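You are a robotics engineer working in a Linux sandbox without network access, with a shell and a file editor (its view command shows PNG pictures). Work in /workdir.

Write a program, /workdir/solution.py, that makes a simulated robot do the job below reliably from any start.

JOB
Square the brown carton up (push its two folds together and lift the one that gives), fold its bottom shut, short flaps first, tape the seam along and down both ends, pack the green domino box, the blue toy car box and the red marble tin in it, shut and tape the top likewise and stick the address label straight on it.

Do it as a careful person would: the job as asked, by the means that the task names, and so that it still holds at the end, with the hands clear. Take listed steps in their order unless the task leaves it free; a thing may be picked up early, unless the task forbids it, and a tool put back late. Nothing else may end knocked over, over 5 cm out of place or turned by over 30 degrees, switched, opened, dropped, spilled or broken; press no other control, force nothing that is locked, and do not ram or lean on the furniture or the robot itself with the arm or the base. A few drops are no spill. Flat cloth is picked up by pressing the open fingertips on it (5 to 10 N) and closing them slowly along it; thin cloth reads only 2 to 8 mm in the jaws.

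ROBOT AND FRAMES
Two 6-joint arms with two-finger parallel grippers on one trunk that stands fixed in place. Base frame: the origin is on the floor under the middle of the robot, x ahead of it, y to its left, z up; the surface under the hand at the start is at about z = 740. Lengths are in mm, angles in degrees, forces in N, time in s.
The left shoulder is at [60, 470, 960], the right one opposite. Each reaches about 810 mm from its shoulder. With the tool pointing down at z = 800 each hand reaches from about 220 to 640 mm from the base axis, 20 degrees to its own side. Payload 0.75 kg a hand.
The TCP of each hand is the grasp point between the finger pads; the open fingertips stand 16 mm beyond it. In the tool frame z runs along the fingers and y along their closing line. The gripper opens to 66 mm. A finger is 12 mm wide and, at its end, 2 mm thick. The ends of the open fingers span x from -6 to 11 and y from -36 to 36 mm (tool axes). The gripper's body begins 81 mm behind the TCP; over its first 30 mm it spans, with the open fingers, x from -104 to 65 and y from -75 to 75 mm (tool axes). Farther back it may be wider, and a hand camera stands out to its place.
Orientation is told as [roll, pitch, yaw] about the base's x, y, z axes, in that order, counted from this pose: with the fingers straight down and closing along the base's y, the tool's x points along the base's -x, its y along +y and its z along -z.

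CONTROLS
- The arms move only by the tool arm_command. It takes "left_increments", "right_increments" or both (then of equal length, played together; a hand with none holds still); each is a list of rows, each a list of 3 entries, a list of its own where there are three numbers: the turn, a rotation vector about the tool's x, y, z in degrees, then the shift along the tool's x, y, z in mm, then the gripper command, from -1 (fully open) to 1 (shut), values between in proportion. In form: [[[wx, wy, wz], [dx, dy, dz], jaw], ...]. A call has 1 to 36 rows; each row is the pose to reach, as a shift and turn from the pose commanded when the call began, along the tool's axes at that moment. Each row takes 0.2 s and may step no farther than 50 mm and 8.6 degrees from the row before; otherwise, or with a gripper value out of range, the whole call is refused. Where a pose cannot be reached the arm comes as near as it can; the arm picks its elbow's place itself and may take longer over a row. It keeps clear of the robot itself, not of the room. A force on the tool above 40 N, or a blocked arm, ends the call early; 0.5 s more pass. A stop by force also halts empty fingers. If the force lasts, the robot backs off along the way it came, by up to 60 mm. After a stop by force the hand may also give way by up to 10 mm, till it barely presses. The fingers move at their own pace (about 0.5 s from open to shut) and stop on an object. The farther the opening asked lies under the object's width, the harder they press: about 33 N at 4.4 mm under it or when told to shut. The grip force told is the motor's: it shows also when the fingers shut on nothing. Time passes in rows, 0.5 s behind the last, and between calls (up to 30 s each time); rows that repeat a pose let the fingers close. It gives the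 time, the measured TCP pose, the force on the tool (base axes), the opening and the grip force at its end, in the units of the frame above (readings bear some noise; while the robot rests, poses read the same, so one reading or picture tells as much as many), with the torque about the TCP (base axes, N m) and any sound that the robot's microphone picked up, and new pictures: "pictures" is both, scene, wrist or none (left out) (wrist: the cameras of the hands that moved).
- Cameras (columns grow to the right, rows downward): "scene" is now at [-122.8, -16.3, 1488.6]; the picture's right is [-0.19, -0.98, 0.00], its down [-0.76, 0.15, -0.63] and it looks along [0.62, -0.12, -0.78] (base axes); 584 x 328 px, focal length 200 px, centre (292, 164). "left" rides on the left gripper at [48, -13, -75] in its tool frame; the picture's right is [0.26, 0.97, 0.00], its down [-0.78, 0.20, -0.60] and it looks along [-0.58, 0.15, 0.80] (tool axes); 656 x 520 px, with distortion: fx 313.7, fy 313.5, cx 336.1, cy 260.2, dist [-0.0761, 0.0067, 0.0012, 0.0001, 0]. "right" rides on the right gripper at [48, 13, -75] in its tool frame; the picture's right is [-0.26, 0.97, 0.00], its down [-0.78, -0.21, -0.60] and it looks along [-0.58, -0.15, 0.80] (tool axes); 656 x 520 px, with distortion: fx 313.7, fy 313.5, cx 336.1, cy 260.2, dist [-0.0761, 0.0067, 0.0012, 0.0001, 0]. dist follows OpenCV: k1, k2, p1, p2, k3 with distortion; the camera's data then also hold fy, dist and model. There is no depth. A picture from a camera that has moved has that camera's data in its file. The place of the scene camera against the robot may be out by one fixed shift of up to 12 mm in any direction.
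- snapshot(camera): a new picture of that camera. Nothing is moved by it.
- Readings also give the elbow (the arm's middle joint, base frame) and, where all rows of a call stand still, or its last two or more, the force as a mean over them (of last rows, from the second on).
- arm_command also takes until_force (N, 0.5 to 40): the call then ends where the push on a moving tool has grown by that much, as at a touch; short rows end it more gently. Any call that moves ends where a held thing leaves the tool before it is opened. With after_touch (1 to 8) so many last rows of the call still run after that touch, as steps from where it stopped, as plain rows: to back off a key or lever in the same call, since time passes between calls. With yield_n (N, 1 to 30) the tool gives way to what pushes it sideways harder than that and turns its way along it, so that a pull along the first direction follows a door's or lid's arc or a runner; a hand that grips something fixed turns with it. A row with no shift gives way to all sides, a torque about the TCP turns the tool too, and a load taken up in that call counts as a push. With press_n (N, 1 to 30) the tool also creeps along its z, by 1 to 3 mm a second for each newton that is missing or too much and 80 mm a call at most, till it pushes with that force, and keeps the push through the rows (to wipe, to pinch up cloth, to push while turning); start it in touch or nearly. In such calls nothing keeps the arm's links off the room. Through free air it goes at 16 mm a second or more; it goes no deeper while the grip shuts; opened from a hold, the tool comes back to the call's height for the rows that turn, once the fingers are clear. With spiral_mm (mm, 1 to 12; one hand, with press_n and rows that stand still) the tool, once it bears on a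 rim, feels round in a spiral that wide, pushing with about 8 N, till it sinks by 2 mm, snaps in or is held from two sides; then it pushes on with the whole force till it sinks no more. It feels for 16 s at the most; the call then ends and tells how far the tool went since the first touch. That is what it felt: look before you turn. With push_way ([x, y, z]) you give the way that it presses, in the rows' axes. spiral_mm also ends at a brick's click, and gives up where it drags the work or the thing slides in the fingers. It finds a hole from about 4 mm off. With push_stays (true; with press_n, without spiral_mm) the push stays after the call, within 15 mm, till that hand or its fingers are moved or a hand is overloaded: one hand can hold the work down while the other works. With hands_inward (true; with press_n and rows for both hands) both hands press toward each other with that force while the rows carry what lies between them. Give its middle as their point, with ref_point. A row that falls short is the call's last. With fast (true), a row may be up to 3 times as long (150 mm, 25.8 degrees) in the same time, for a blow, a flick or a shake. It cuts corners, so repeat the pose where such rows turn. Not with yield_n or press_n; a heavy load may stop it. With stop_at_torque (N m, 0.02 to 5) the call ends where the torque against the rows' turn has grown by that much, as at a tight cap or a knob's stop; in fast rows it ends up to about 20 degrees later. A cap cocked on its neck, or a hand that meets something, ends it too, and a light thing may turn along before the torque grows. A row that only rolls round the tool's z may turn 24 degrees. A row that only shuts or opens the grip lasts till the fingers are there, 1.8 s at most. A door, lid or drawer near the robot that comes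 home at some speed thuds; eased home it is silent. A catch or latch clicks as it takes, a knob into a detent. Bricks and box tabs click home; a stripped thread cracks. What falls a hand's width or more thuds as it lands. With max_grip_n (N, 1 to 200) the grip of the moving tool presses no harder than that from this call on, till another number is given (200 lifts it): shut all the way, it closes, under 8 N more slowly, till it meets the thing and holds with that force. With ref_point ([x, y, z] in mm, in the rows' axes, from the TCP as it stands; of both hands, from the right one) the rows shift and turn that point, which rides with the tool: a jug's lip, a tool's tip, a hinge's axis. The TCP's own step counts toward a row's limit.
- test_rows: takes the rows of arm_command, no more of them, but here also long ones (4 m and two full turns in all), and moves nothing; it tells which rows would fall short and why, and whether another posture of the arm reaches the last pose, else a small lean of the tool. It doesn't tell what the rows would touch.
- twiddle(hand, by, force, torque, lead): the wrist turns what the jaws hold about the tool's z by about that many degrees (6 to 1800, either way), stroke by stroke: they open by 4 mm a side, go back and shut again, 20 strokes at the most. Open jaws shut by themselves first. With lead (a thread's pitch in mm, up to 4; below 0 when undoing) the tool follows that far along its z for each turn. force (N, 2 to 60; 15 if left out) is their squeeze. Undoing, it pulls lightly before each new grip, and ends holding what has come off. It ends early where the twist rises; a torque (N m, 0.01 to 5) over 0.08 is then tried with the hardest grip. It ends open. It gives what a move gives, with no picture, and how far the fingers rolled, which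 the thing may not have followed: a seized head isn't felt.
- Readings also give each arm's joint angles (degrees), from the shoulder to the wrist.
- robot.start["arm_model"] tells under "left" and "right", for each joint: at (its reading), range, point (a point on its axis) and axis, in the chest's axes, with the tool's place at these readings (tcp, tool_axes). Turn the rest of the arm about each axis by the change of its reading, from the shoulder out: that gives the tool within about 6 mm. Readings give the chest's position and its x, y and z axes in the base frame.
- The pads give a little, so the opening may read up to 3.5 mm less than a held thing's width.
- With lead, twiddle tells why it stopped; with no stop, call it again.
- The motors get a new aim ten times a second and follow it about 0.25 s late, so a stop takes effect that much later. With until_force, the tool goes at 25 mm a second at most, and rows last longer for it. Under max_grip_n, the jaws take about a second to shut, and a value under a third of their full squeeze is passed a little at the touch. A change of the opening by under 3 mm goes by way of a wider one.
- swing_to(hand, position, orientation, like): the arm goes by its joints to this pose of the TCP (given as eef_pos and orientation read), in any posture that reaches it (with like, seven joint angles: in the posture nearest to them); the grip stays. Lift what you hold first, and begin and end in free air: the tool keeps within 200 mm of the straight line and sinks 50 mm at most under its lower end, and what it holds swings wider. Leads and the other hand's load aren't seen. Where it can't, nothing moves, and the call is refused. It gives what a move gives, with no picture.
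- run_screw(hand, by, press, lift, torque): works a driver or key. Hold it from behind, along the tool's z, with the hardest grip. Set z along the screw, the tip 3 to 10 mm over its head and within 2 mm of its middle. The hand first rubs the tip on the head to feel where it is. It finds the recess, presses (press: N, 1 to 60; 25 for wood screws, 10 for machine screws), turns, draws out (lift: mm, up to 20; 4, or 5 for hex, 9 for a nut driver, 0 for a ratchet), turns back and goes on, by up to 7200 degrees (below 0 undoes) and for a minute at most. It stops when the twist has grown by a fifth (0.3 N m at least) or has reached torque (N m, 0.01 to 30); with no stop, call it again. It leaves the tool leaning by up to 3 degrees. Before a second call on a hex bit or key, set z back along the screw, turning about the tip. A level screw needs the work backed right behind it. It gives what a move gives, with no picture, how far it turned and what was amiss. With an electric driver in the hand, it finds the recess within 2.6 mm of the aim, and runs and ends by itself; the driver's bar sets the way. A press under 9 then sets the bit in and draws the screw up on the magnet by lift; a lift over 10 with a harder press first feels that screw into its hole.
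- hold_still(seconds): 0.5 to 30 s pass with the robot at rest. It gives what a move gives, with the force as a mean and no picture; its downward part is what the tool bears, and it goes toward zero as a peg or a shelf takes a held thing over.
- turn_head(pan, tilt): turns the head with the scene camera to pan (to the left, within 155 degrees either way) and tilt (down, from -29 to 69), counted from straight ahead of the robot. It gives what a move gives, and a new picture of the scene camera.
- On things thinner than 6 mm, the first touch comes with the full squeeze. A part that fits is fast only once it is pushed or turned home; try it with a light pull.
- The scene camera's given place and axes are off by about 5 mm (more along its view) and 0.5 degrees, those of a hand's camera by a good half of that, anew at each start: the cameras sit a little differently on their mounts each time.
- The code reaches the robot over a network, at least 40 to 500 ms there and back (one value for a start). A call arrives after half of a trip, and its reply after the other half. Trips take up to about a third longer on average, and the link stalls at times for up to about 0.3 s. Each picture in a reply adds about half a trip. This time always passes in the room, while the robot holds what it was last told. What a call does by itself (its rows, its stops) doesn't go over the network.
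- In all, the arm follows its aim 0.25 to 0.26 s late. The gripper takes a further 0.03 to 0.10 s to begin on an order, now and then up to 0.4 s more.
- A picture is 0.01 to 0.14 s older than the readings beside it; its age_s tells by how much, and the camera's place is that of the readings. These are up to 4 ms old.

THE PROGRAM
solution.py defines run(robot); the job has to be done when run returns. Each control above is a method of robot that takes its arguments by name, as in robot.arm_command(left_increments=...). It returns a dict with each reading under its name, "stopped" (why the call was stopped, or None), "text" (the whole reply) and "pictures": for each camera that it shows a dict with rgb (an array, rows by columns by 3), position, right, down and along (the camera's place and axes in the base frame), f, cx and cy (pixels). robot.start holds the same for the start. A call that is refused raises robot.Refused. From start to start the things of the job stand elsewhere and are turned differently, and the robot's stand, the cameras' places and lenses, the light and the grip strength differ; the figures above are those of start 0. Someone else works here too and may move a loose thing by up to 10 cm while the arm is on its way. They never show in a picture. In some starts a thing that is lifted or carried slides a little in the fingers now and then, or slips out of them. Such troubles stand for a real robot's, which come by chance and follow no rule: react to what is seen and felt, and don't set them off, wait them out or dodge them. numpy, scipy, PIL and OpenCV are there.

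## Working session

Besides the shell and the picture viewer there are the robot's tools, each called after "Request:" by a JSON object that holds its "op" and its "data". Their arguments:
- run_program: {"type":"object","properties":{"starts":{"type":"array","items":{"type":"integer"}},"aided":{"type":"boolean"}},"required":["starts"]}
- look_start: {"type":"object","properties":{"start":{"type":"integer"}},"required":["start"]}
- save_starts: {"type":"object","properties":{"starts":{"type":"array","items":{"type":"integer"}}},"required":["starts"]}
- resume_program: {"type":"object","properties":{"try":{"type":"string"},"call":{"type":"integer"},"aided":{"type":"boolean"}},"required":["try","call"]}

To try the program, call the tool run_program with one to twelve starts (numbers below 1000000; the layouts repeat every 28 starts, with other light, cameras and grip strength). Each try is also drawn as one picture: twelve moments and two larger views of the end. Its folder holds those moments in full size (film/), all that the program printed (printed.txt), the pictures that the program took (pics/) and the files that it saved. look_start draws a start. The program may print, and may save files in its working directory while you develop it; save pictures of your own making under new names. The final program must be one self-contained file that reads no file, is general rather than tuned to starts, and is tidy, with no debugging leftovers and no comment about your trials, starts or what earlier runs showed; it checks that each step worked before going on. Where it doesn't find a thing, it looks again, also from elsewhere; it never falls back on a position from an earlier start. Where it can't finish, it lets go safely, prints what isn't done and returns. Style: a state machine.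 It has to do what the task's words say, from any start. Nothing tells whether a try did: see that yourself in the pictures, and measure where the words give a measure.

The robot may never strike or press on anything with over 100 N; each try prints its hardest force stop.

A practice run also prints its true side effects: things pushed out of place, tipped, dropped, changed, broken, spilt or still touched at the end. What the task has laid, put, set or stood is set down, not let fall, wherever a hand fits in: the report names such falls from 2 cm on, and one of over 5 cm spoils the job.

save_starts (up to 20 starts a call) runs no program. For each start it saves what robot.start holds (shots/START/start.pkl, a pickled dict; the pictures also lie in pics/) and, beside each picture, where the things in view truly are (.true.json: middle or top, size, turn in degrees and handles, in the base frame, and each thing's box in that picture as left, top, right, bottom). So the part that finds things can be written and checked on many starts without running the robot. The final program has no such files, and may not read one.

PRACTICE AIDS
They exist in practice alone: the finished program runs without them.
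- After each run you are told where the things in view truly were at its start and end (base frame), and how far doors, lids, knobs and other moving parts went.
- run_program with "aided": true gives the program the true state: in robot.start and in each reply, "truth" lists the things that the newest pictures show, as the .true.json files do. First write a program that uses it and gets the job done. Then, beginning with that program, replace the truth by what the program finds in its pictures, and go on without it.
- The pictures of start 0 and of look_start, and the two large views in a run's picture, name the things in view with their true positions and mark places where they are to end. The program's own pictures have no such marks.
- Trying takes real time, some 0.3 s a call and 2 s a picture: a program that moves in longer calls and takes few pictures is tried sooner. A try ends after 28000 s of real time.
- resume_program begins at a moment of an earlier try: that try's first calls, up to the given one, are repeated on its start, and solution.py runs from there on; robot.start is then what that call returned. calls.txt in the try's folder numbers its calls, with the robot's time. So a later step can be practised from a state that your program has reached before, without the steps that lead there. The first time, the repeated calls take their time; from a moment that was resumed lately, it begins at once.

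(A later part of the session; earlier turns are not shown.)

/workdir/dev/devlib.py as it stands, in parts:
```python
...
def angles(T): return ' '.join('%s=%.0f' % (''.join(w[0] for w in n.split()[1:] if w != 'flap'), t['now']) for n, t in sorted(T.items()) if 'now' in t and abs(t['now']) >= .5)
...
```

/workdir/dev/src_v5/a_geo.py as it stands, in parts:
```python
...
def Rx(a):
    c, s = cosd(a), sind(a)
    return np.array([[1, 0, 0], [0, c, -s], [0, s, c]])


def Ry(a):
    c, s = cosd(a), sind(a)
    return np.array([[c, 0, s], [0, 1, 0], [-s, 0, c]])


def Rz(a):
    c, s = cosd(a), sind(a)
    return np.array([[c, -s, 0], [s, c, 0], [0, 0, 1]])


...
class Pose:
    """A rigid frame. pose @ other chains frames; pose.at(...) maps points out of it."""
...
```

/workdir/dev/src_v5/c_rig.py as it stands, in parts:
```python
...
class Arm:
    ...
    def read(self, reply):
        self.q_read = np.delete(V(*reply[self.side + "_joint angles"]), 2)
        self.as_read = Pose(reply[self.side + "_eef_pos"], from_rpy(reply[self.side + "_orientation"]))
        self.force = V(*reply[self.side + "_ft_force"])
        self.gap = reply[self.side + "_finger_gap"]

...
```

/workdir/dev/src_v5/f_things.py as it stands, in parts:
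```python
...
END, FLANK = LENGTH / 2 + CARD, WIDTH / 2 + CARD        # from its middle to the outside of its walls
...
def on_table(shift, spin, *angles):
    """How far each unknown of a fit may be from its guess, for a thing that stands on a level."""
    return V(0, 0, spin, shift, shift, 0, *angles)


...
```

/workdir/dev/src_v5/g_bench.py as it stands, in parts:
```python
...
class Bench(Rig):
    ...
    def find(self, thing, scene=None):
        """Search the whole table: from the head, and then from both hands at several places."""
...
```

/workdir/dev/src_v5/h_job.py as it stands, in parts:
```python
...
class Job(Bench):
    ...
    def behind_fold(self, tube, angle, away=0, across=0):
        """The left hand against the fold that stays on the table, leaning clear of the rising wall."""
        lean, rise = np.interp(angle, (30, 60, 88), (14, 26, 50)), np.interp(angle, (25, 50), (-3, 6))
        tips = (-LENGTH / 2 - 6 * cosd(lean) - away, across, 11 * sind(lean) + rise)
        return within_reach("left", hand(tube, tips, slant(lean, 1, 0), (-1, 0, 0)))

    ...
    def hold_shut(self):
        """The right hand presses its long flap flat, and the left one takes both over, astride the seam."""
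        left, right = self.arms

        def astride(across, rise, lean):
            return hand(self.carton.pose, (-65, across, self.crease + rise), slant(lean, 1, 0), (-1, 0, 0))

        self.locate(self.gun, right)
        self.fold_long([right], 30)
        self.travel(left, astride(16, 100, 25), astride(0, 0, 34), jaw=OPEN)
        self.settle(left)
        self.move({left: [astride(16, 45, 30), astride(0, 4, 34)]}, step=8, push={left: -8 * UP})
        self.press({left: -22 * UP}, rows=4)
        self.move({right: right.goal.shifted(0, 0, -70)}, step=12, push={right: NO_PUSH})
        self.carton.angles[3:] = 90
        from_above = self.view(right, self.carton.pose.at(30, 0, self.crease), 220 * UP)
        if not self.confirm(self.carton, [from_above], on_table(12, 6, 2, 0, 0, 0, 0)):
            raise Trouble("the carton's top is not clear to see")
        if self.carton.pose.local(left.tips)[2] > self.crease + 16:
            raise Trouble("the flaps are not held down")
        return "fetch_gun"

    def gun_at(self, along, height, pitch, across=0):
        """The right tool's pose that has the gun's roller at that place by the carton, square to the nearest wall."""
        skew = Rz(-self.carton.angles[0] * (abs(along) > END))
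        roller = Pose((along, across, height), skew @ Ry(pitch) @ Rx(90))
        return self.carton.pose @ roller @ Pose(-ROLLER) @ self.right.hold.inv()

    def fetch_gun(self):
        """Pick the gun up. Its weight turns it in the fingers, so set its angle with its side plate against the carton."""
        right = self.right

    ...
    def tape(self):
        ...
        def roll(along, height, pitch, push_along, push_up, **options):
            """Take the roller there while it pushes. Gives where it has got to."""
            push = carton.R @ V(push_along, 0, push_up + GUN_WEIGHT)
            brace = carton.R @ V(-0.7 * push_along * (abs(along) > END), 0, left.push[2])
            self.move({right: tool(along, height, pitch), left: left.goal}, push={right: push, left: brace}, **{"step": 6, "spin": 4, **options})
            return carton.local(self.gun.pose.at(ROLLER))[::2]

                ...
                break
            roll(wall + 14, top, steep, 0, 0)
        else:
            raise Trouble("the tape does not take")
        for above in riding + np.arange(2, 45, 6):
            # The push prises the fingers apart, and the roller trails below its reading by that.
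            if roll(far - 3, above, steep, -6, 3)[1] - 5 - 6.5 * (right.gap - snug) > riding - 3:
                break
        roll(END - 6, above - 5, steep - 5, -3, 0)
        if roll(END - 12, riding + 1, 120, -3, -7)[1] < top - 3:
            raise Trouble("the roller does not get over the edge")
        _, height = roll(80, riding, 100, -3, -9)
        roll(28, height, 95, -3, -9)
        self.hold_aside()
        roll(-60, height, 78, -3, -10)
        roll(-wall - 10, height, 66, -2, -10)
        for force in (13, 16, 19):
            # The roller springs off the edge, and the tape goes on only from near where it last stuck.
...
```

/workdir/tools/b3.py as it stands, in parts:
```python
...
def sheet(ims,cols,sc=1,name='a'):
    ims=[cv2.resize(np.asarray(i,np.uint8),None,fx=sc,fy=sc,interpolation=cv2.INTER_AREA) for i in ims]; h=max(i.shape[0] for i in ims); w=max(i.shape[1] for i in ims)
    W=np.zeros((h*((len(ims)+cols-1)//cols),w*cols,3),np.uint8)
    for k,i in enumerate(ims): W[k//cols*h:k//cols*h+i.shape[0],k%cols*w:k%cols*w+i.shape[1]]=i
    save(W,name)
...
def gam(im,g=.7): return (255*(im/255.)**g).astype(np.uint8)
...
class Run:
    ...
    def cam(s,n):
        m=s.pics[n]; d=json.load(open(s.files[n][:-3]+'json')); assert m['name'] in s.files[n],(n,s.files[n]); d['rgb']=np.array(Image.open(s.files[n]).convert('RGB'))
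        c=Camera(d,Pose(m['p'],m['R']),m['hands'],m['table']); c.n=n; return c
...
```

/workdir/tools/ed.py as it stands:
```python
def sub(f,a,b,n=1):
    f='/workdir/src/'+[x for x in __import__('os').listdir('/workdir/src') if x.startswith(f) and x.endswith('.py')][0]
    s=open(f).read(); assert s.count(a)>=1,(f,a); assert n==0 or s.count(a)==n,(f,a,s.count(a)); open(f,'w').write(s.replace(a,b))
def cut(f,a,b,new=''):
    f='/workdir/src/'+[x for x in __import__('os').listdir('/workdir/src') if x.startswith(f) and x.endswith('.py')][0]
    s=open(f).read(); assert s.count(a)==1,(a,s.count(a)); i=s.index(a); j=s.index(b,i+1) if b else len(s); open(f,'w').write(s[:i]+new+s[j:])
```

```bash
cd /workdir && cat > /tmp/e.py <<'EOF'
exec(open('/workdir/tools/ed.py').read())
sub('h', '''np.interp(angle, (25, 50), (-3, 6))''', '''np.interp(angle, (25, 50, 70), (-3, 7, 14))''')
sub('h', '''[from_above], on_table(12, 6, 2, 0, 0, 0, 0))''', '''[from_above], on_table(12, 6, 0, 0, 0, 0, 0))''')
sub('h', '''        """The right tool's pose that has the gun's roller at that place by the carton, square to the nearest wall."""
        skew = Rz(-self.carton.angles[0] * (abs(along) > END))
        roller = Pose((along, across, height), skew @ Ry(pitch) @ Rx(90))
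''', '''        """The right tool's pose that has the gun's roller at that place by the carton, square to the nearest wall.

        At the near wall the hand comes right behind the roller, or the push would turn the gun in the fingers.
        """
        near = along < -END
        yaw = 3 * near - self.carton.angles[0] * (abs(along) > END)
        roller = Pose((along, across + 5 * near, height), Rz(yaw) @ Ry(pitch) @ Rx(90))
''')
sub('h', '''roll(END - 6, above - 5, steep - 5, -3, 0)
        if roll(END - 12, riding + 1, 120, -3, -7)''', '''roll(END - 6, above - 5, 118, -3, 0)
        if roll(END - 12, riding + 1, 110, -3, -7)''')
EOF
python3 /tmp/e.py && tools/mk
```

```text
built 04:25:56
```

Request:
{"op": "run_program", "data": {"starts": [25,0,8,1,4,5,6,9,10,11,12,13], "aided": true}}

```text
start 25: the program ran to its end; ended at 1678 s after 740 calls; force stops 0; side effects: none; picture: runs/083_start25/film.png
truly, at the start (base frame, mm): green domino box middle [492.0, 203.0, 758.0], turned 16.0 degrees; brown carton inside top [460.0, -45.0, 828.0], turned -90.0 degrees; blue toy car box middle [572.0, 318.0, 760.0], turned 139.0 degrees; red marble tin middle [410.0, -420.0, 766.0], turned -90.0 degrees; address label middle [623.0, 190.0, 815.0], turned -90.0 degrees; brown carton back bottom flap middle [411.0, -215.0, 752.0], turned to 0.0 degrees (shut 90.0, open 0.0); brown carton front bottom flap middle [411.0, -45.0, 742.0], turned to 0.0 degrees (shut 90.0, open 0.0); brown carton left bottom flap middle [415.0, -10.0, 749.0], turned to 0.0 degrees (shut 90.0, open 0.0); brown carton back wall middle [505.0, -215.0, 752.0], turned to 178.0 degrees (shut 90.0, open 0.0); brown carton left wall middle [505.0, -10.0, 749.0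], turned to 2.0 degrees (shut 90.0, open 0.0); brown carton back top flap middle [599.0, -215.0, 752.0], turned to 0.0 degrees (shut 90.0, open 0.0); brown carton front top flap middle [599.0, -45.0, 742.0], turned to 0.0 degrees (shut 90.0, open 0.0); brown carton left top flap middle [595.0, -10.0, 749.0], turned to 0.0 degrees (shut 90.0, open 0.0)
truly, at the end (base frame, mm): brown carton middle [349.0, -145.0, 792.0], turned 139.0 degrees; address label middle [623.0, 190.0, 815.0], turned -90.0 degrees; red tape gun middle [600.0, -462.0, 769.0], turned 10.0 degrees; brown carton left top flap middle [466.0, -131.0, 839.0], turned to 90.0 degrees (shut 90.0, open 0.0); brown carton left wall middle [499.0, -159.0, 792.0], turned to 90.4 degrees (shut 90.0, open 0.0); brown carton front top flap middle [377.0, -112.0, 843.0], turned to 90.2 degrees (shut 90.0, open 0.0); label feeder middle [656.0, 190.0, 777.0], turned -90.0 degrees
truly, parts that move: brown carton back bottom flap turns from 90 (shut) to 0 (open) degrees: 0 at the start, 0 to 90.9 on the way, 90.1 at the end; brown carton front bottom flap turns from 90 (shut) to 0 (open) degrees: 0 at the start, 0 to 91.1 on the way, 90.1 at the end; brown carton left bottom flap turns from 90 (shut) to 0 (open) degrees: 0 at the start, 0 to 160.5 on the way, 89.8 at the end; brown carton back wall turns from 90 (shut) to 0 (open) degrees: 178 at the start, 45 to 178 on the way, 89.6 at the end; brown carton left wall turns from 90 (shut) to 0 (open) degrees: 2 at the start, 2 to 135 on the way, 90.4 at the end; brown carton back top flap turns from 90 (shut) to 0 (open) degrees: 0 at the start, -2.8 to 90.3 on the way, 90.2 at the end; brown carton front top flap turns from 90 (shut) to 0 (open) degrees: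 0 at the start, -0.4 to 90.3 on the way, 90.2 at the end; brown carton left top flap turns from 90 (shut) to 0 (open) degrees: 0 at the start, 0 to 156.7 on the way, 90 at the end

start 0: the program ran to its end; ended at 1081 s after 476 calls; force stops 0; side effects: none; picture: runs/083_start0/film.png
truly, at the start (base frame, mm): brown carton middle [419.0, -63.0, 742.0], turned -74.0 degrees; green domino box middle [451.0, 163.0, 758.0], turned 131.0 degrees; brown carton inside top [376.0, -76.0, 828.0], turned -74.0 degrees; blue toy car box middle [504.0, 304.0, 760.0], turned 11.0 degrees; red marble tin middle [321.0, -396.0, 766.0], turned -101.0 degrees; address label middle [606.0, 181.0, 815.0], turned -103.0 degrees; brown carton back bottom flap middle [377.0, -253.0, 752.0], turned to 0.0 degrees (shut 90.0, open 0.0); brown carton back wall middle [467.0, -226.0, 752.0], turned to 178.0 degrees (shut 90.0, open 0.0); brown carton left wall middle [409.0, -30.0, 749.0], turned to 2.0 degrees (shut 90.0, open 0.0); brown carton left bottom flap middle [323.0, -55.0, 749.0], turned to 0.0 degrees (shut 90.0, open 0.0); brown carton front bottom flap middle [329.0, -90.0, 742.0], turned to 0.0 degrees (shut 90.0, open 0.0); brown carton left top flap middle [496.0, -4.0, 749.0], turned to 0.0 degrees (shut 90.0, open 0.0); brown carton back top flap middle [557.0, -200.0, 752.0], turned to 0.0 degrees (shut 90.0, open 0.0); brown carton front top flap middle [509.0, -37.0, 742.0], turned to 0.0 degrees (shut 90.0, open 0.0); label feeder middle [638.0, 174.0, 777.0], turned -103.0 degrees; red tape gun middle [549.0, -453.0, 769.0], turned -7.0 degrees
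truly, at the end (base frame, mm): brown carton middle [330.0, -144.0, 792.0], turned 139.0 degrees; address label middle [382.0, -74.0, 845.0], turned -130.0 degrees; red tape gun middle [550.0, -445.0, 769.0], turned 5.0 degrees; brown carton left top flap middle [445.0, -129.0, 839.0], turned to 90.2 degrees (shut 90.0, open 0.0); brown carton left wall middle [478.0, -156.0, 792.0], turned to 88.8 degrees (shut 90.0, open 0.0); brown carton front top flap middle [359.0, -111.0, 843.0], turned to 90.3 degrees (shut 90.0, open 0.0)
truly, parts that move: brown carton back bottom flap turns from 90 (shut) to 0 (open) degrees: 0 at the start, 0 to 90.5 on the way, 90 at the end; brown carton back wall turns from 90 (shut) to 0 (open) degrees: 178 at the start, 45 to 178 on the way, 91.2 at the end; brown carton left wall turns from 90 (shut) to 0 (open) degrees: 2 at the start, 2 to 135 on the way, 88.8 at the end; brown carton left bottom flap turns from 90 (shut) to 0 (open) degrees: 0 at the start, 0 to 163.4 on the way, 89.8 at the end; brown carton front bottom flap turns from 90 (shut) to 0 (open) degrees: 0 at the start, 0 to 90.7 on the way, 90.3 at the end; brown carton left top flap turns from 90 (shut) to 0 (open) degrees: 0 at the start, 0 to 159 on the way, 90.2 at the end; brown carton back top flap turns from 90 (shut) to 0 (open) degrees: 0 at the start, -2 to 90.3 on the way, 90.1 at the end; brown carton front top flap turns from 90 (shut) to 0 (open) degrees: 0 at the start, 0 to 90.3 on the way, 90.3 at the end

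start 8: the program ran to its end; ended at 1103 s after 469 calls; force stops 0; side effects: none; picture: runs/083_start8/film.png
truly, at the start (base frame, mm): brown carton middle [384.0, -123.0, 742.0], turned -91.0 degrees; green domino box middle [378.0, 278.0, 758.0], turned -40.0 degrees; brown carton inside top [339.0, -123.0, 828.0], turned -91.0 degrees; blue toy car box middle [327.0, 170.0, 760.0], turned -7.0 degrees; red marble tin middle [260.0, -470.0, 766.0], turned -90.0 degrees; address label middle [473.0, 140.0, 815.0], turned -90.0 degrees; brown carton back wall middle [382.0, -293.0, 752.0], turned to 178.0 degrees (shut 90.0, open 0.0); brown carton back top flap middle [476.0, -294.0, 752.0], turned to 0.0 degrees (shut 90.0, open 0.0); brown carton back bottom flap middle [289.0, -292.0, 752.0], turned to 0.0 degrees (shut 90.0, open 0.0); label feeder middle [506.0, 140.0, 777.0], turned -90.0 degrees; brown carton front top flap middle [478.0, -124.0, 742.0], turned to 0.0 degrees (shut 90.0, open 0.0); brown carton left wall middle [384.0, -88.0, 749.0], turned to 2.0 degrees (shut 90.0, open 0.0); brown carton left top flap middle [474.0, -89.0, 749.0], turned to 0.0 degrees (shut 90.0, open 0.0); brown carton left bottom flap middle [294.0, -87.0, 749.0], turned to 0.0 degrees (shut 90.0, open 0.0); brown carton front bottom flap middle [290.0, -123.0, 742.0], turned to 0.0 degrees (shut 90.0, open 0.0); red tape gun middle [419.0, -516.0, 769.0], turned 10.0 degrees
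truly, at the end (base frame, mm): brown carton middle [330.0, -142.0, 792.0], turned 139.0 degrees; address label middle [382.0, -75.0, 845.0], turned -131.0 degrees; red tape gun middle [423.0, -517.0, 769.0], turned 10.0 degrees; brown carton left top flap middle [445.0, -128.0, 839.0], turned to 90.0 degrees (shut 90.0, open 0.0); brown carton left wall middle [478.0, -156.0, 792.0], turned to 89.1 degrees (shut 90.0, open 0.0); brown carton front top flap middle [358.0, -110.0, 843.0], turned to 90.3 degrees (shut 90.0, open 0.0); label feeder middle [506.0, 140.0, 777.0], turned -90.0 degrees
truly, parts that move: brown carton back wall turns from 90 (shut) to 0 (open) degrees: 178 at the start, 45 to 178 on the way, 90.9 at the end; brown carton back top flap turns from 90 (shut) to 0 (open) degrees: 0 at the start, -2.3 to 90.3 on the way, 90.1 at the end; brown carton back bottom flap turns from 90 (shut) to 0 (open) degrees: 0 at the start, 0 to 90.6 on the way, 90 at the end; brown carton front top flap turns from 90 (shut) to 0 (open) degrees: 0 at the start, -0.2 to 90.3 on the way, 90.3 at the end; brown carton left wall turns from 90 (shut) to 0 (open) degrees: 2 at the start, 2 to 135 on the way, 89.1 at the end; brown carton left top flap turns from 90 (shut) to 0 (open) degrees: 0 at the start, 0 to 159.1 on the way, 90 at the end; brown carton left bottom flap turns from 90 (shut) to 0 (open) degrees: 0 at the start, 0 to 151.3 on the way, 89.8 at the end; brown carton front bottom flap turns from 90 (shut) to 0 (open) degrees: 0 at the start, 0 to 90.7 on the way, 90.2 at the end

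start 1: the program ran to its end; ended at 1150 s after 499 calls; force stops 0; side effects: none; picture: runs/083_start1/film.png
truly, at the start (base frame, mm): green domino box middle [450.0, 150.0, 758.0], turned -3.0 degrees; brown carton inside top [460.0, -45.0, 828.0], turned -90.0 degrees; blue toy car box middle [471.0, 270.0, 760.0], turned -179.0 degrees; red marble tin middle [410.0, -420.0, 766.0], turned -90.0 degrees; address label middle [623.0, 190.0, 815.0], turned -90.0 degrees; brown carton left bottom flap middle [415.0, -10.0, 749.0], turned to 0.0 degrees (shut 90.0, open 0.0); brown carton left wall middle [505.0, -10.0, 749.0], turned to 2.0 degrees (shut 90.0, open 0.0); brown carton front bottom flap middle [411.0, -45.0, 742.0], turned to 0.0 degrees (shut 90.0, open 0.0); brown carton back bottom flap middle [411.0, -215.0, 752.0], turned to 0.0 degrees (shut 90.0, open 0.0); label feeder middle [656.0, 190.0, 777.0], turned -90.0 degrees; brown carton left top flap middle [595.0, -10.0, 749.0], turned to 0.0 degrees (shut 90.0, open 0.0); brown carton back wall middle [505.0, -215.0, 752.0], turned to 178.0 degrees (shut 90.0, open 0.0); brown carton front top flap middle [599.0, -45.0, 742.0], turned to 0.0 degrees (shut 90.0, open 0.0); brown carton back top flap middle [599.0, -215.0, 752.0], turned to 0.0 degrees (shut 90.0, open 0.0)
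truly, at the end (base frame, mm): brown carton middle [349.0, -147.0, 792.0], turned 138.0 degrees; address label middle [399.0, -82.0, 845.0], turned -133.0 degrees; red tape gun middle [573.0, -461.0, 769.0], turned 11.0 degrees; brown carton left top flap middle [463.0, -136.0, 838.0], turned to 91.6 degrees (shut 90.0, open 0.0); brown carton left wall middle [496.0, -164.0, 792.0], turned to 88.7 degrees (shut 90.0, open 0.0); brown carton front top flap middle [378.0, -116.0, 843.0], turned to 90.3 degrees (shut 90.0, open 0.0); label feeder middle [656.0, 190.0, 777.0], turned -90.0 degrees
truly, parts that move: brown carton left bottom flap turns from 90 (shut) to 0 (open) degrees: 0 at the start, 0 to 159.7 on the way, 89.8 at the end; brown carton left wall turns from 90 (shut) to 0 (open) degrees: 2 at the start, 2 to 135 on the way, 88.7 at the end; brown carton front bottom flap turns from 90 (shut) to 0 (open) degrees: 0 at the start, 0 to 90.8 on the way, 90.3 at the end; brown carton back bottom flap turns from 90 (shut) to 0 (open) degrees: 0 at the start, 0 to 90.6 on the way, 90 at the end; brown carton left top flap turns from 90 (shut) to 0 (open) degrees: 0 at the start, 0 to 163.7 on the way, 91.6 at the end; brown carton back wall turns from 90 (shut) to 0 (open) degrees: 178 at the start, 45 to 178 on the way, 91.3 at the end; brown carton front top flap turns from 90 (shut) to 0 (open) degrees: 0 at the start, -0.2 to 90.4 on the way, 90.3 at the end; brown carton back top flap turns from 90 (shut) to 0 (open) degrees: 0 at the start, -3.4 to 90.3 on the way, 90.1 at the end

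start 4: the program ran to its end; ended at 1095 s after 478 calls; force stops 0; side effects: none; picture: runs/083_start4/film.png
truly, at the start (base frame, mm): brown carton middle [505.0, -45.0, 742.0], turned -90.0 degrees; green domino box middle [498.0, 168.0, 758.0], turned -170.0 degrees; brown carton inside top [460.0, -45.0, 828.0], turned -90.0 degrees; blue toy car box middle [498.0, 311.0, 760.0], turned 17.0 degrees; red marble tin middle [410.0, -420.0, 766.0], turned -90.0 degrees; address label middle [623.0, 190.0, 815.0], turned -90.0 degrees; brown carton left bottom flap middle [415.0, -10.0, 749.0], turned to 0.0 degrees (shut 90.0, open 0.0); brown carton front bottom flap middle [411.0, -45.0, 742.0], turned to 0.0 degrees (shut 90.0, open 0.0); brown carton left wall middle [505.0, -10.0, 749.0], turned to 2.0 degrees (shut 90.0, open 0.0); brown carton back bottom flap middle [411.0, -215.0, 752.0], turned to 0.0 degrees (shut 90.0, open 0.0); brown carton back wall middle [505.0, -215.0, 752.0], turned to 178.0 degrees (shut 90.0, open 0.0); brown carton left top flap middle [595.0, -10.0, 749.0], turned to 0.0 degrees (shut 90.0, open 0.0); label feeder middle [656.0, 190.0, 777.0], turned -90.0 degrees; brown carton front top flap middle [599.0, -45.0, 742.0], turned to 0.0 degrees (shut 90.0, open 0.0)
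truly, at the end (base frame, mm): brown carton middle [347.0, -136.0, 792.0], turned 139.0 degrees; address label middle [400.0, -72.0, 845.0], turned -130.0 degrees; red tape gun middle [579.0, -463.0, 769.0], turned 10.0 degrees; brown carton left top flap middle [463.0, -122.0, 839.0], turned to 90.0 degrees (shut 90.0, open 0.0); brown carton left wall middle [496.0, -151.0, 792.0], turned to 90.2 degrees (shut 90.0, open 0.0); brown carton front top flap middle [375.0, -103.0, 843.0], turned to 90.3 degrees (shut 90.0, open 0.0)
truly, parts that move: brown carton left bottom flap turns from 90 (shut) to 0 (open) degrees: 0 at the start, 0 to 145.6 on the way, 89.8 at the end; brown carton front bottom flap turns from 90 (shut) to 0 (open) degrees: 0 at the start, 0 to 90.6 on the way, 90.2 at the end; brown carton left wall turns from 90 (shut) to 0 (open) degrees: 2 at the start, 2 to 135 on the way, 90.2 at the end; brown carton back bottom flap turns from 90 (shut) to 0 (open) degrees: 0 at the start, 0 to 90.5 on the way, 90 at the end; brown carton back wall turns from 90 (shut) to 0 (open) degrees: 178 at the start, 45 to 178 on the way, 89.8 at the end; brown carton left top flap turns from 90 (shut) to 0 (open) degrees: 0 at the start, -0.1 to 156.4 on the way, 90 at the end; brown carton front top flap turns from 90 (shut) to 0 (open) degrees: 0 at the start, -4 to 90.3 on the way, 90.3 at the end; brown carton back top flap turns from 90 (shut) to 0 (open) degrees: 0 at the start, -6.9 to 90.3 on the way, 90.1 at the end

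start 5: the program ran to its end; ended at 957 s after 425 calls; force stops 0; side effects: none; picture: runs/083_start5/film.png
truly, at the start (base frame, mm): brown carton middle [415.0, -71.0, 742.0], turned -104.0 degrees; green domino box middle [364.0, 148.0, 758.0], turned -13.0 degrees; brown carton inside top [372.0, -60.0, 828.0], turned -104.0 degrees; blue toy car box middle [412.0, 276.0, 760.0], turned 46.0 degrees; red marble tin middle [280.0, -436.0, 766.0], turned 13.0 degrees; address label middle [583.0, 155.0, 815.0], turned -67.0 degrees; brown carton back bottom flap middle [283.0, -213.0, 752.0], turned to 0.0 degrees (shut 90.0, open 0.0); brown carton back wall middle [375.0, -236.0, 752.0], turned to 178.0 degrees (shut 90.0, open 0.0); brown carton front bottom flap middle [324.0, -48.0, 742.0], turned to 0.0 degrees (shut 90.0, open 0.0); brown carton left bottom flap middle [336.0, -15.0, 749.0], turned to 0.0 degrees (shut 90.0, open 0.0); brown carton left wall middle [423.0, -37.0, 749.0], turned to 2.0 degrees (shut 90.0, open 0.0); brown carton back top flap middle [466.0, -258.0, 752.0], turned to 0.0 degrees (shut 90.0, open 0.0); brown carton front top flap middle [506.0, -93.0, 742.0], turned to 0.0 degrees (shut 90.0, open 0.0); brown carton left top flap middle [511.0, -58.0, 749.0], turned to 0.0 degrees (shut 90.0, open 0.0); leaflet middle [714.0, -150.0, 873.0], turned -97.0 degrees
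truly, at the end (base frame, mm): brown carton middle [342.0, -136.0, 792.0], turned 140.0 degrees; green domino box middle [442.0, 134.0, 758.0], turned -24.0 degrees; brown carton inside top [398.0, -69.0, 748.0], turned 140.0 degrees; blue toy car box middle [412.0, 276.0, 760.0], turned 46.0 degrees; red marble tin middle [280.0, -436.0, 766.0], turned 13.0 degrees; address label middle [583.0, 155.0, 815.0], turned -67.0 degrees; brown carton right top flap middle [304.0, 10.0, 882.0], turned to 0.0 degrees (shut 90.0, open 0.0); brown carton back top flap middle [452.0, -2.0, 886.0], turned to 1.0 degrees (shut 90.0, open 0.0); brown carton right wall middle [304.0, 10.0, 792.0], turned to 89.3 degrees (shut 90.0, open 0.0); brown carton back wall middle [452.0, -2.0, 792.0], turned to 90.7 degrees (shut 90.0, open 0.0); brown carton right bottom flap middle [337.0, -18.0, 750.0], turned to 95.2 degrees (shut 90.0, open 0.0); brown carton back bottom flap middle [424.0, -35.0, 742.0], turned to 90.5 degrees (shut 90.0, open 0.0); brown carton front top flap middle [342.0, -136.0, 886.0], turned to -0.0 degrees (shut 90.0, open 0.0); label feeder middle [613.0, 168.0, 777.0], turned -67.0 degrees; brown carton front bottom flap middle [370.0, -103.0, 742.0], turned to 90.5 degrees (shut 90.0, open 0.0); brown carton left top flap middle [490.0, -147.0, 882.0], turned to -0.0 degrees (shut 90.0, open 0.0)
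truly, parts that move: brown carton back bottom flap turns from 90 (shut) to 0 (open) degrees: 0 at the start, 0 to 90.8 on the way, 90.5 at the end; brown carton back wall turns from 90 (shut) to 0 (open) degrees: 178 at the start, 45 to 178 on the way, 90.7 at the end; brown carton front bottom flap turns from 90 (shut) to 0 (open) degrees: 0 at the start, 0 to 91 on the way, 90.5 at the end; brown carton left bottom flap turns from 90 (shut) to 0 (open) degrees: 0 at the start, 0 to 158.9 on the way, 95.2 at the end; brown carton left wall turns from 90 (shut) to 0 (open) degrees: 2 at the start, 2 to 135 on the way, 89.3 at the end; brown carton back top flap turns from 90 (shut) to 0 (open) degrees: 0 at the start, -2 to 1.9 on the way, 1 at the end; brown carton front top flap turns from 90 (shut) to 0 (open) degrees: 0 at the start, -0.3 to 6.5 on the way, -0 at the end; brown carton left top flap turns from 90 (shut) to 0 (open) degrees: 0 at the start, 0 to 0 on the way, -0 at the end

start 6: the program ran to its end; ended at 1311 s after 537 calls; force stops 2, the hardest at 40 N; side effects: none; picture: runs/083_start6/film.png
truly, at the start (base frame, mm): brown carton middle [505.0, -45.0, 742.0], turned -90.0 degrees; green domino box middle [533.0, 184.0, 758.0], turned 86.0 degrees; brown carton inside top [460.0, -45.0, 828.0], turned -90.0 degrees; blue toy car box middle [426.0, 251.0, 760.0], turned 177.0 degrees; red marble tin middle [410.0, -420.0, 766.0], turned -90.0 degrees; address label middle [623.0, 190.0, 815.0], turned -90.0 degrees; brown carton left bottom flap middle [415.0, -10.0, 749.0], turned to 0.0 degrees (shut 90.0, open 0.0); brown carton back bottom flap middle [411.0, -215.0, 752.0], turned to 0.0 degrees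 (shut 90.0, open 0.0); brown carton front bottom flap middle [411.0, -45.0, 742.0], turned to 0.0 degrees (shut 90.0, open 0.0); brown carton left wall middle [505.0, -10.0, 749.0], turned to 2.0 degrees (shut 90.0, open 0.0); brown carton back wall middle [505.0, -215.0, 752.0], turned to 178.0 degrees (shut 90.0, open 0.0); brown carton left top flap middle [595.0, -10.0, 749.0], turned to 0.0 degrees (shut 90.0, open 0.0); brown carton back top flap middle [599.0, -215.0, 752.0], turned to 0.0 degrees (shut 90.0, open 0.0); label feeder middle [656.0, 190.0, 777.0], turned -90.0 degrees; brown carton front top flap middle [599.0, -45.0, 742.0], turned to 0.0 degrees (shut 90.0, open 0.0)
truly, at the end (base frame, mm): brown carton middle [354.0, -143.0, 792.0], turned 139.0 degrees; address label middle [586.0, 191.0, 787.0], turned -90.0 degrees; red tape gun middle [585.0, -460.0, 769.0], turned 11.0 degrees; brown carton left top flap middle [468.0, -129.0, 837.0], turned to 92.7 degrees (shut 90.0, open 0.0); brown carton left wall middle [502.0, -156.0, 792.0], turned to 88.7 degrees (shut 90.0, open 0.0); brown carton front top flap middle [382.0, -111.0, 843.0], turned to 90.2 degrees (shut 90.0, open 0.0)
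truly, parts that move: brown carton left bottom flap turns from 90 (shut) to 0 (open) degrees: 0 at the start, 0 to 161.3 on the way, 89.8 at the end; brown carton back bottom flap turns from 90 (shut) to 0 (open) degrees: 0 at the start, 0 to 90.6 on the way, 90 at the end; brown carton front bottom flap turns from 90 (shut) to 0 (open) degrees: 0 at the start, 0 to 90.8 on the way, 90.3 at the end; brown carton left wall turns from 90 (shut) to 0 (open) degrees: 2 at the start, 2 to 135 on the way, 88.7 at the end; brown carton back wall turns from 90 (shut) to 0 (open) degrees: 178 at the start, 45 to 178 on the way, 91.3 at the end; brown carton left top flap turns from 90 (shut) to 0 (open) degrees: 0 at the start, 0 to 163.4 on the way, 92.7 at the end; brown carton back top flap turns from 90 (shut) to 0 (open) degrees: 0 at the start, -4 to 90.3 on the way, 90.2 at the end; brown carton front top flap turns from 90 (shut) to 0 (open) degrees: 0 at the start, -0.5 to 90.4 on the way, 90.2 at the end

start 9: the program ran to its end; ended at 1156 s after 470 calls; force stops 0; side effects: none; picture: runs/083_start9/film.png
truly, at the start (base frame, mm): brown carton middle [447.0, -61.0, 742.0], turned -94.0 degrees; green domino box middle [351.0, 197.0, 758.0], turned -163.0 degrees; brown carton inside top [402.0, -58.0, 828.0], turned -94.0 degrees; blue toy car box middle [372.0, 326.0, 760.0], turned 128.0 degrees; red marble tin middle [360.0, -420.0, 766.0], turned -90.0 degrees; address label middle [573.0, 190.0, 815.0], turned -90.0 degrees; brown carton left bottom flap middle [360.0, -20.0, 749.0], turned to 0.0 degrees (shut 90.0, open 0.0); brown carton front bottom flap middle [353.0, -54.0, 742.0], turned to 0.0 degrees (shut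 90.0, open 0.0); brown carton back bottom flap middle [342.0, -224.0, 752.0], turned to 0.0 degrees (shut 90.0, open 0.0); brown carton left wall middle [449.0, -26.0, 749.0], turned to 2.0 degrees (shut 90.0, open 0.0); brown carton back wall middle [436.0, -230.0, 752.0], turned to 178.0 degrees (shut 90.0, open 0.0); brown carton left top flap middle [539.0, -32.0, 749.0], turned to 0.0 degrees (shut 90.0, open 0.0); brown carton front top flap middle [541.0, -67.0, 742.0], turned to 0.0 degrees (shut 90.0, open 0.0); brown carton back top flap middle [529.0, -236.0, 752.0], turned to 0.0 degrees (shut 90.0, open 0.0); label feeder middle [606.0, 190.0, 777.0], turned -90.0 degrees
truly, at the end (base frame, mm): brown carton middle [325.0, -153.0, 792.0], turned 139.0 degrees; address label middle [376.0, -88.0, 845.0], turned -131.0 degrees; red tape gun middle [523.0, -466.0, 769.0], turned 10.0 degrees; brown carton left top flap middle [440.0, -139.0, 838.0], turned to 91.6 degrees (shut 90.0, open 0.0); brown carton left wall middle [473.0, -167.0, 792.0], turned to 89.1 degrees (shut 90.0, open 0.0); brown carton front top flap middle [353.0, -120.0, 843.0], turned to 90.3 degrees (shut 90.0, open 0.0); label feeder middle [606.0, 190.0, 777.0], turned -90.0 degrees
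truly, parts that move: brown carton left bottom flap turns from 90 (shut) to 0 (open) degrees: 0 at the start, 0 to 159.5 on the way, 89.8 at the end; brown carton front bottom flap turns from 90 (shut) to 0 (open) degrees: 0 at the start, -0.2 to 91 on the way, 90.3 at the end; brown carton back bottom flap turns from 90 (shut) to 0 (open) degrees: 0 at the start, -0.3 to 90.7 on the way, 90 at the end; brown carton left wall turns from 90 (shut) to 0 (open) degrees: 2 at the start, 2 to 135 on the way, 89.1 at the end; brown carton back wall turns from 90 (shut) to 0 (open) degrees: 178 at the start, 45 to 178 on the way, 90.9 at the end; brown carton left top flap turns from 90 (shut) to 0 (open) degrees: 0 at the start, 0 to 160.7 on the way, 91.6 at the end; brown carton front top flap turns from 90 (shut) to 0 (open) degrees: 0 at the start, 0 to 90.4 on the way, 90.3 at the end; brown carton back top flap turns from 90 (shut) to 0 (open) degrees: 0 at the start, -2.9 to 90.3 on the way, 90 at the end

start 10: the program ran to its end; ended at 1396 s after 529 calls; force stops 0; side effects: none; picture: runs/083_start10/film.png
truly, at the start (base frame, mm): brown carton middle [450.0, -21.0, 742.0], turned -95.0 degrees; green domino box middle [392.0, 210.0, 758.0], turned 27.0 degrees; brown carton inside top [406.0, -18.0, 828.0], turned -95.0 degrees; blue toy car box middle [395.0, 387.0, 760.0], turned -131.0 degrees; red marble tin middle [406.0, -409.0, 766.0], turned -88.0 degrees; address label middle [605.0, 184.0, 815.0], turned -65.0 degrees; brown carton back bottom flap middle [343.0, -183.0, 752.0], turned to 0.0 degrees (shut 90.0, open 0.0); brown carton left bottom flap middle [363.0, 21.0, 749.0], turned to 0.0 degrees (shut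 90.0, open 0.0); brown carton left wall middle [453.0, 14.0, 749.0], turned to 2.0 degrees (shut 90.0, open 0.0); brown carton back wall middle [437.0, -191.0, 752.0], turned to 178.0 degrees (shut 90.0, open 0.0); brown carton front bottom flap middle [356.0, -14.0, 742.0], turned to 0.0 degrees (shut 90.0, open 0.0); label feeder middle [635.0, 198.0, 777.0], turned -65.0 degrees; brown carton left top flap middle [542.0, 7.0, 749.0], turned to 0.0 degrees (shut 90.0, open 0.0); brown carton back top flap middle [530.0, -198.0, 752.0], turned to 0.0 degrees (shut 90.0, open 0.0); brown carton front top flap middle [544.0, -29.0, 742.0], turned to 0.0 degrees (shut 90.0, open 0.0)
truly, at the end (base frame, mm): brown carton middle [308.0, -152.0, 792.0], turned 132.0 degrees; address label middle [378.0, -80.0, 845.0], turned -133.0 degrees; red tape gun middle [649.0, -412.0, 769.0], turned 15.0 degrees; brown carton left top flap middle [424.0, -151.0, 837.0], turned to 92.7 degrees (shut 90.0, open 0.0); brown carton left wall middle [454.0, -182.0, 792.0], turned to 89.2 degrees (shut 90.0, open 0.0); brown carton front top flap middle [340.0, -123.0, 843.0], turned to 90.3 degrees (shut 90.0, open 0.0); label feeder middle [635.0, 198.0, 777.0], turned -65.0 degrees
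truly, parts that move: brown carton back bottom flap turns from 90 (shut) to 0 (open) degrees: 0 at the start, 0 to 90.8 on the way, 90 at the end; brown carton left bottom flap turns from 90 (shut) to 0 (open) degrees: 0 at the start, 0 to 160.4 on the way, 89.8 at the end; brown carton left wall turns from 90 (shut) to 0 (open) degrees: 2 at the start, 2 to 135 on the way, 89.2 at the end; brown carton back wall turns from 90 (shut) to 0 (open) degrees: 178 at the start, 45 to 178 on the way, 90.8 at the end; brown carton front bottom flap turns from 90 (shut) to 0 (open) degrees: 0 at the start, 0 to 91 on the way, 90.3 at the end; brown carton left top flap turns from 90 (shut) to 0 (open) degrees: 0 at the start, 0 to 160.5 on the way, 92.7 at the end; brown carton back top flap turns from 90 (shut) to 0 (open) degrees: 0 at the start, -2.4 to 90.3 on the way, 90.3 at the end; brown carton front top flap turns from 90 (shut) to 0 (open) degrees: 0 at the start, -0.5 to 90.4 on the way, 90.3 at the end

start 11: the program ran to its end; ended at 1196 s after 479 calls; force stops 0; side effects: none; picture: runs/083_start11/film.png
truly, at the start (base frame, mm): brown carton middle [475.0, -65.0, 742.0], turned -98.0 degrees; green domino box middle [436.0, 138.0, 758.0], turned -165.0 degrees; brown carton inside top [431.0, -59.0, 828.0], turned -98.0 degrees; blue toy car box middle [494.0, 324.0, 760.0], turned -104.0 degrees; red marble tin middle [336.0, -406.0, 766.0], turned -92.0 degrees; address label middle [598.0, 230.0, 815.0], turned -113.0 degrees; brown carton back bottom flap middle [358.0, -220.0, 752.0], turned to 0.0 degrees (shut 90.0, open 0.0); brown carton left bottom flap middle [392.0, -17.0, 749.0], turned to 0.0 degrees (shut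 90.0, open 0.0); brown carton back wall middle [451.0, -233.0, 752.0], turned to 178.0 degrees (shut 90.0, open 0.0); brown carton front bottom flap middle [383.0, -52.0, 742.0], turned to 0.0 degrees (shut 90.0, open 0.0); brown carton left wall middle [480.0, -31.0, 749.0], turned to 2.0 degrees (shut 90.0, open 0.0); brown carton back top flap middle [543.0, -247.0, 752.0], turned to 0.0 degrees (shut 90.0, open 0.0); label feeder middle [629.0, 217.0, 777.0], turned -113.0 degrees; brown carton front top flap middle [568.0, -79.0, 742.0], turned to 0.0 degrees (shut 90.0, open 0.0); brown carton left top flap middle [569.0, -44.0, 749.0], turned to 0.0 degrees (shut 90.0, open 0.0)
truly, at the end (base frame, mm): brown carton middle [331.0, -149.0, 792.0], turned 139.0 degrees; address label middle [381.0, -85.0, 845.0], turned -132.0 degrees; red tape gun middle [577.0, -498.0, 769.0], turned 7.0 degrees; brown carton left top flap middle [446.0, -135.0, 837.0], turned to 93.0 degrees (shut 90.0, open 0.0); brown carton left wall middle [479.0, -163.0, 792.0], turned to 89.0 degrees (shut 90.0, open 0.0); label feeder middle [629.0, 217.0, 777.0], turned -113.0 degrees; brown carton front top flap middle [359.0, -117.0, 843.0], turned to 90.3 degrees (shut 90.0, open 0.0)
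truly, parts that move: brown carton back bottom flap turns from 90 (shut) to 0 (open) degrees: 0 at the start, 0 to 90.6 on the way, 90 at the end; brown carton left bottom flap turns from 90 (shut) to 0 (open) degrees: 0 at the start, 0 to 159 on the way, 89.8 at the end; brown carton back wall turns from 90 (shut) to 0 (open) degrees: 178 at the start, 45 to 178 on the way, 91 at the end; brown carton front bottom flap turns from 90 (shut) to 0 (open) degrees: 0 at the start, 0 to 90.9 on the way, 90.3 at the end; brown carton left wall turns from 90 (shut) to 0 (open) degrees: 2 at the start, 2 to 135 on the way, 89 at the end; brown carton back top flap turns from 90 (shut) to 0 (open) degrees: 0 at the start, -2.6 to 90.3 on the way, 90 at the end; brown carton front top flap turns from 90 (shut) to 0 (open) degrees: 0 at the start, -0.5 to 90.4 on the way, 90.3 at the end; brown carton left top flap turns from 90 (shut) to 0 (open) degrees: 0 at the start, 0 to 159.4 on the way, 93 at the end

start 12: the program ran to its end; ended at 1091 s after 473 calls; force stops 0; side effects: none; picture: runs/083_start12/film.png
truly, at the start (base frame, mm): brown carton middle [470.0, -27.0, 742.0], turned -74.0 degrees; green domino box middle [436.0, 154.0, 758.0], turned -171.0 degrees; brown carton inside top [427.0, -40.0, 828.0], turned -74.0 degrees; blue toy car box middle [429.0, 312.0, 760.0], turned -133.0 degrees; red marble tin middle [387.0, -405.0, 766.0], turned -72.0 degrees; address label middle [672.0, 203.0, 815.0], turned -75.0 degrees; brown carton front bottom flap middle [380.0, -53.0, 742.0], turned to 0.0 degrees (shut 90.0, open 0.0); brown carton left bottom flap middle [374.0, -19.0, 749.0], turned to 0.0 degrees (shut 90.0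, open 0.0); brown carton back bottom flap middle [428.0, -217.0, 752.0], turned to 0.0 degrees (shut 90.0, open 0.0); brown carton left wall middle [460.0, 7.0, 749.0], turned to 2.0 degrees (shut 90.0, open 0.0); brown carton back wall middle [518.0, -190.0, 752.0], turned to 178.0 degrees (shut 90.0, open 0.0); brown carton left top flap middle [547.0, 32.0, 749.0], turned to 0.0 degrees (shut 90.0, open 0.0); brown carton front top flap middle [560.0, -1.0, 742.0], turned to 0.0 degrees (shut 90.0, open 0.0); brown carton back top flap middle [608.0, -164.0, 752.0], turned to 0.0 degrees (shut 90.0, open 0.0)
truly, at the end (base frame, mm): brown carton middle [354.0, -149.0, 792.0], turned 140.0 degrees; address label middle [403.0, -83.0, 845.0], turned -130.0 degrees; red tape gun middle [581.0, -491.0, 769.0], turned 30.0 degrees; brown carton left top flap middle [469.0, -132.0, 839.0], turned to 90.0 degrees (shut 90.0, open 0.0); brown carton left wall middle [503.0, -159.0, 792.0], turned to 89.1 degrees (shut 90.0, open 0.0); brown carton front top flap middle [382.0, -116.0, 843.0], turned to 90.3 degrees (shut 90.0, open 0.0)
truly, parts that move: brown carton front bottom flap turns from 90 (shut) to 0 (open) degrees: 0 at the start, 0 to 90.7 on the way, 90.2 at the end; brown carton left bottom flap turns from 90 (shut) to 0 (open) degrees: 0 at the start, 0 to 151.6 on the way, 89.8 at the end; brown carton back bottom flap turns from 90 (shut) to 0 (open) degrees: 0 at the start, 0 to 90.6 on the way, 90 at the end; brown carton left wall turns from 90 (shut) to 0 (open) degrees: 2 at the start, 2 to 135 on the way, 89.1 at the end; brown carton back wall turns from 90 (shut) to 0 (open) degrees: 178 at the start, 45 to 178 on the way, 90.9 at the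 end; brown carton left top flap turns from 90 (shut) to 0 (open) degrees: 0 at the start, 0 to 158.9 on the way, 90 at the end; brown carton front top flap turns from 90 (shut) to 0 (open) degrees: 0 at the start, -0.8 to 90.3 on the way, 90.3 at the end; brown carton back top flap turns from 90 (shut) to 0 (open) degrees: 0 at the start, -4.1 to 90.3 on the way, 90.1 at the end

start 13: the program ran to its end; ended at 1178 s after 502 calls; force stops 0; side effects: none; picture: runs/083_start13/film.png
truly, at the start (base frame, mm): brown carton middle [403.0, -53.0, 742.0], turned -91.0 degrees; green domino box middle [320.0, 163.0, 758.0], turned -16.0 degrees; brown carton inside top [359.0, -52.0, 828.0], turned -91.0 degrees; blue toy car box middle [394.0, 300.0, 760.0], turned -134.0 degrees; red marble tin middle [368.0, -395.0, 766.0], turned -118.0 degrees; address label middle [534.0, 209.0, 815.0], turned -61.0 degrees; brown carton front bottom flap middle [309.0, -51.0, 742.0], turned to 0.0 degrees (shut 90.0, open 0.0); brown carton back bottom flap middle [306.0, -221.0, 752.0], turned to 0.0 degrees (shut 90.0, open 0.0); brown carton left bottom flap middle [314.0, -16.0, 749.0], turned to 0.0 degrees (shut 90.0, open 0.0); brown carton back wall middle [400.0, -222.0, 752.0], turned to 178.0 degrees (shut 90.0, open 0.0); brown carton left wall middle [404.0, -17.0, 749.0], turned to 2.0 degrees (shut 90.0, open 0.0); brown carton front top flap middle [497.0, -54.0, 742.0], turned to 0.0 degrees (shut 90.0, open 0.0); brown carton back top flap middle [494.0, -224.0, 752.0], turned to 0.0 degrees (shut 90.0, open 0.0); brown carton left top flap middle [494.0, -19.0, 749.0], turned to 0.0 degrees (shut 90.0, open 0.0); label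 feeder middle [562.0, 225.0, 777.0], turned -61.0 degrees; leaflet middle [735.0, -102.0, 873.0], turned -87.0 degrees
truly, at the end (base frame, mm): brown carton middle [315.0, -171.0, 792.0], turned 152.0 degrees; address label middle [380.0, -79.0, 845.0], turned -131.0 degrees; red tape gun middle [437.0, -523.0, 769.0], turned 17.0 degrees; label feeder middle [563.0, 225.0, 777.0], turned -61.0 degrees; brown carton left top flap middle [424.0, -131.0, 835.0], turned to 95.8 degrees (shut 90.0, open 0.0); brown carton front top flap middle [335.0, -132.0, 843.0], turned to 90.2 degrees (shut 90.0, open 0.0); brown carton left wall middle [462.0, -150.0, 792.0], turned to 88.9 degrees (shut 90.0, open 0.0)
truly, parts that move: brown carton front bottom flap turns from 90 (shut) to 0 (open) degrees: 0 at the start, 0 to 90.7 on the way, 90.2 at the end; brown carton back bottom flap turns from 90 (shut) to 0 (open) degrees: 0 at the start, 0 to 90.5 on the way, 90 at the end; brown carton left bottom flap turns from 90 (shut) to 0 (open) degrees: 0 at the start, 0 to 152.6 on the way, 89.8 at the end; brown carton back wall turns from 90 (shut) to 0 (open) degrees: 178 at the start, 45 to 178 on the way, 91.1 at the end; brown carton left wall turns from 90 (shut) to 0 (open) degrees: 2 at the start, 2 to 135 on the way, 88.9 at the end; brown carton front top flap turns from 90 (shut) to 0 (open) degrees: 0 at the start, -0.4 to 90.5 on the way, 90.2 at the end; brown carton back top flap turns from 90 (shut) to 0 (open) degrees: 0 at the start, -2.2 to 90.3 on the way, 90.2 at the end; brown carton left top flap turns from 90 (shut) to 0 (open) degrees: 0 at the start, 0 to 159.8 on the way, 95.8 at the end
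```

```bash
cd /workdir && cat > tools/sum <<'EOF'
#!/usr/bin/env python3
# sum RUN [starts]: one paragraph per start
import sys, glob, re
AB=dict(calibrate='',survey='',make_room='',loosen='lo',square='sq',stand_up='up',fold_bottom_ends='fb',fold_sides='fs',hold_shut='hs',fetch_gun='g',tape='T',check_tape='ct',turn_over='to',pack='P',check_packed='',fold_top='ft',shift='SHIFT',stick_label='L',check_label='cl',recover='REC')
for d in sorted(glob.glob('/workdir/runs/%s_start*'%sys.argv[1]),key=lambda d:int(d.split('start')[-1])):
    s=d.split('start')[-1]
    if sys.argv[2:] and s not in sys.argv[2:]: continue
    out=[]
    for l in open(d+'/printed.txt'):
        l=l.rstrip(); m=re.match(r'#(\d+) t\d+ +(\S+) ?(.*)',l)
        if not m:
            if l.strip(): out.append('<<%s>>'%l.strip()[:110])
            continue
        n,k,r=m.groups()
        if k=='==':
            a=AB.get(r.split()[0],r.split()[0])
            if a: out.append(a+(n if a in('T','P','L','REC','SHIFT','sq','ft') else ''))
        elif k=='!':
            if 'thud' in r or 'snap' in r and 'tape:' not in r: out.append('[%s %s]'%(n,r[:60]))
            elif 'snap' in r: out.append('s'+r.split()[0][-2:])
        elif k=='->' and r.startswith('hold_shut'): out.append('BAD%d'%(len(r.split(' dom')[0].split())-1))
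        elif k=='->' and r.startswith('done'): out.append('DONE '+r[r.find('lab'):] if 'lab' in r else 'DONE')
        elif k=='has_moved' and max(map(abs,map(int,re.findall(r'-?\d+',r.split(' d [')[1].split(']')[0]))))>25: out.append('(moved %s %s)'%(r.split()[0],n))
        elif k=='end': out.append('end'+n)
    print(s+':',*out)
EOF
chmod +x tools/sum && tools/sum 083
```

```text
0: lo sq70 up fb fs hs g T179 s37 ct to P245 P274 P307 ft337 hs g T396 s42 ct L442 cl DONE lab [ -6  -2 105] 0/0 end476
1: lo sq83 up fb fs hs g T198 s37 ct to P266 P295 P328 ft356 hs g T417 s37 ct L463 cl DONE lab [ -7  -5 105] -1/0 end499
4: lo sq72 up fb fs hs g T178 s37 ct to P245 P275 P307 ft336 hs g T396 ct L445 cl DONE lab [ -2  -3 105] 1/0 end478
5: lo sq81 up fb fs hs g T188 s37 ct to P253 <<pack: the domino box could not be picked up>> REC293 P301 <<pack: the domino box could not be picked up>> REC339 P347 <<pack: the domino box could not be picked up>> REC384 P392 (moved domino 424) <<pack: the domino box could not be picked up>> REC425 end425
6: lo sq83 up fb fs hs g T195 s37 ct to P267 <<pack: stopped in row 5 (left hand): the force on the tool passed its limit at 40 N (the readings are from afte>> REC273 P283 <<pack: stopped in row 5 (left hand): the force on the tool passed its limit at 40 N (the readings are from afte>> REC289 P299 P338 P367 ft395 hs g T456 ct L500 <<stick_label: the label is not clear to see>> REC515 L522 <<stick_label: the label is not clear to see>> REC537 end537
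8: lo sq70 up fb fs hs g T167 s37 ct to P232 P263 P296 ft325 hs g T388 ct L434 cl DONE lab [ -4  -3 105] 0/0 end469
9: lo sq71 up fb fs hs g T178 s38 ct to P243 P272 P302 ft330 hs g T388 s37 ct L435 cl DONE lab [ -4  -6 105] 0/1 end470
10: lo sq70 up fb fs hs g T175 s37 ct to P237 P267 P296 ft324 hs g T381 s12 s23 s36 s42 ct BAD24 hs g T452 s12 s36 s37 ct L498 cl DONE lab [ -4  -9 105] -2/0 end529
11: lo sq71 up fb fs hs g T174 s37 ct to P239 P271 (moved toy 276) P311 ft339 hs g T400 s36 ct L448 cl DONE lab [ -4  -6 105] -1/1 end479
12: lo sq81 up fb fs hs g T185 s37 ct to P250 P281 P310 ft339 hs g T396 s42 ct L441 cl DONE lab [ -4  -6 105] 0/0 end473
13: lo sq83 up fb fs hs g T191 s37 ct to P258 P290 P324 ft354 hs g T421 s37 ct L469 cl DONE lab [ -6  -7 105] -1/0 end502
25: lo sq70 up fb fs hs g T182 s42 ct to P261 P291 P323 ft352 hs g T411 s37 ct BAD11 hs g T481 s12 s45 ct BAD13 hs g T551 s12 s37 ct BAD13 hs g T622 s36 s42 ct BAD13 hs g T693 s37 ct BAD13 <<Not done: shutting and taping its top, sticking the label on>> end740
```

```bash
cd /workdir && cat > /tmp/v.py <<'EOF'
exec(open('/workdir/tools/b3.py').read())
R=Run('083/13')
for n in list(range(421,470,4))+list(range(469,503)):
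    t=R.T[n]; T={x['name']:x for x in t['truth'] or []}; c=T.get('brown carton'); l=T.get('address label')
    if n>462 or n<430: print(n,t['where'][:32],c and (c['centre'],c['yaw']),l and (l['centre'],l['yaw']),Pose(*t['things']['carton'][:2]).yaw.round())
ns=sorted(R.pics)[-6:]; print([(n,R.pics[n]['where']) for n in ns])
sheet([gam(R.cam(n).rgb)[30:550,250:906] if R.cam(n).rgb.shape[1]>700 else gam(R.cam(n).rgb) for n in ns],3,.7)
EOF
python3 /tmp/v.py
```

```text
Traceback (most recent call last):
  File "/tmp/v.py", line 5, in <module>
    if n>462 or n<430: print(n,t['where'][:32],c and (c['centre'],c['yaw']),l and (l['centre'],l['yaw']),Pose(*t['things']['carton'][:2]).yaw.round())
                                                                                                         ^^^^^^^^^^^^^^^^^^^^^^^^^^^^^^^^^^^^^^^^^^
AttributeError: 'float' object has no attribute 'round'
```

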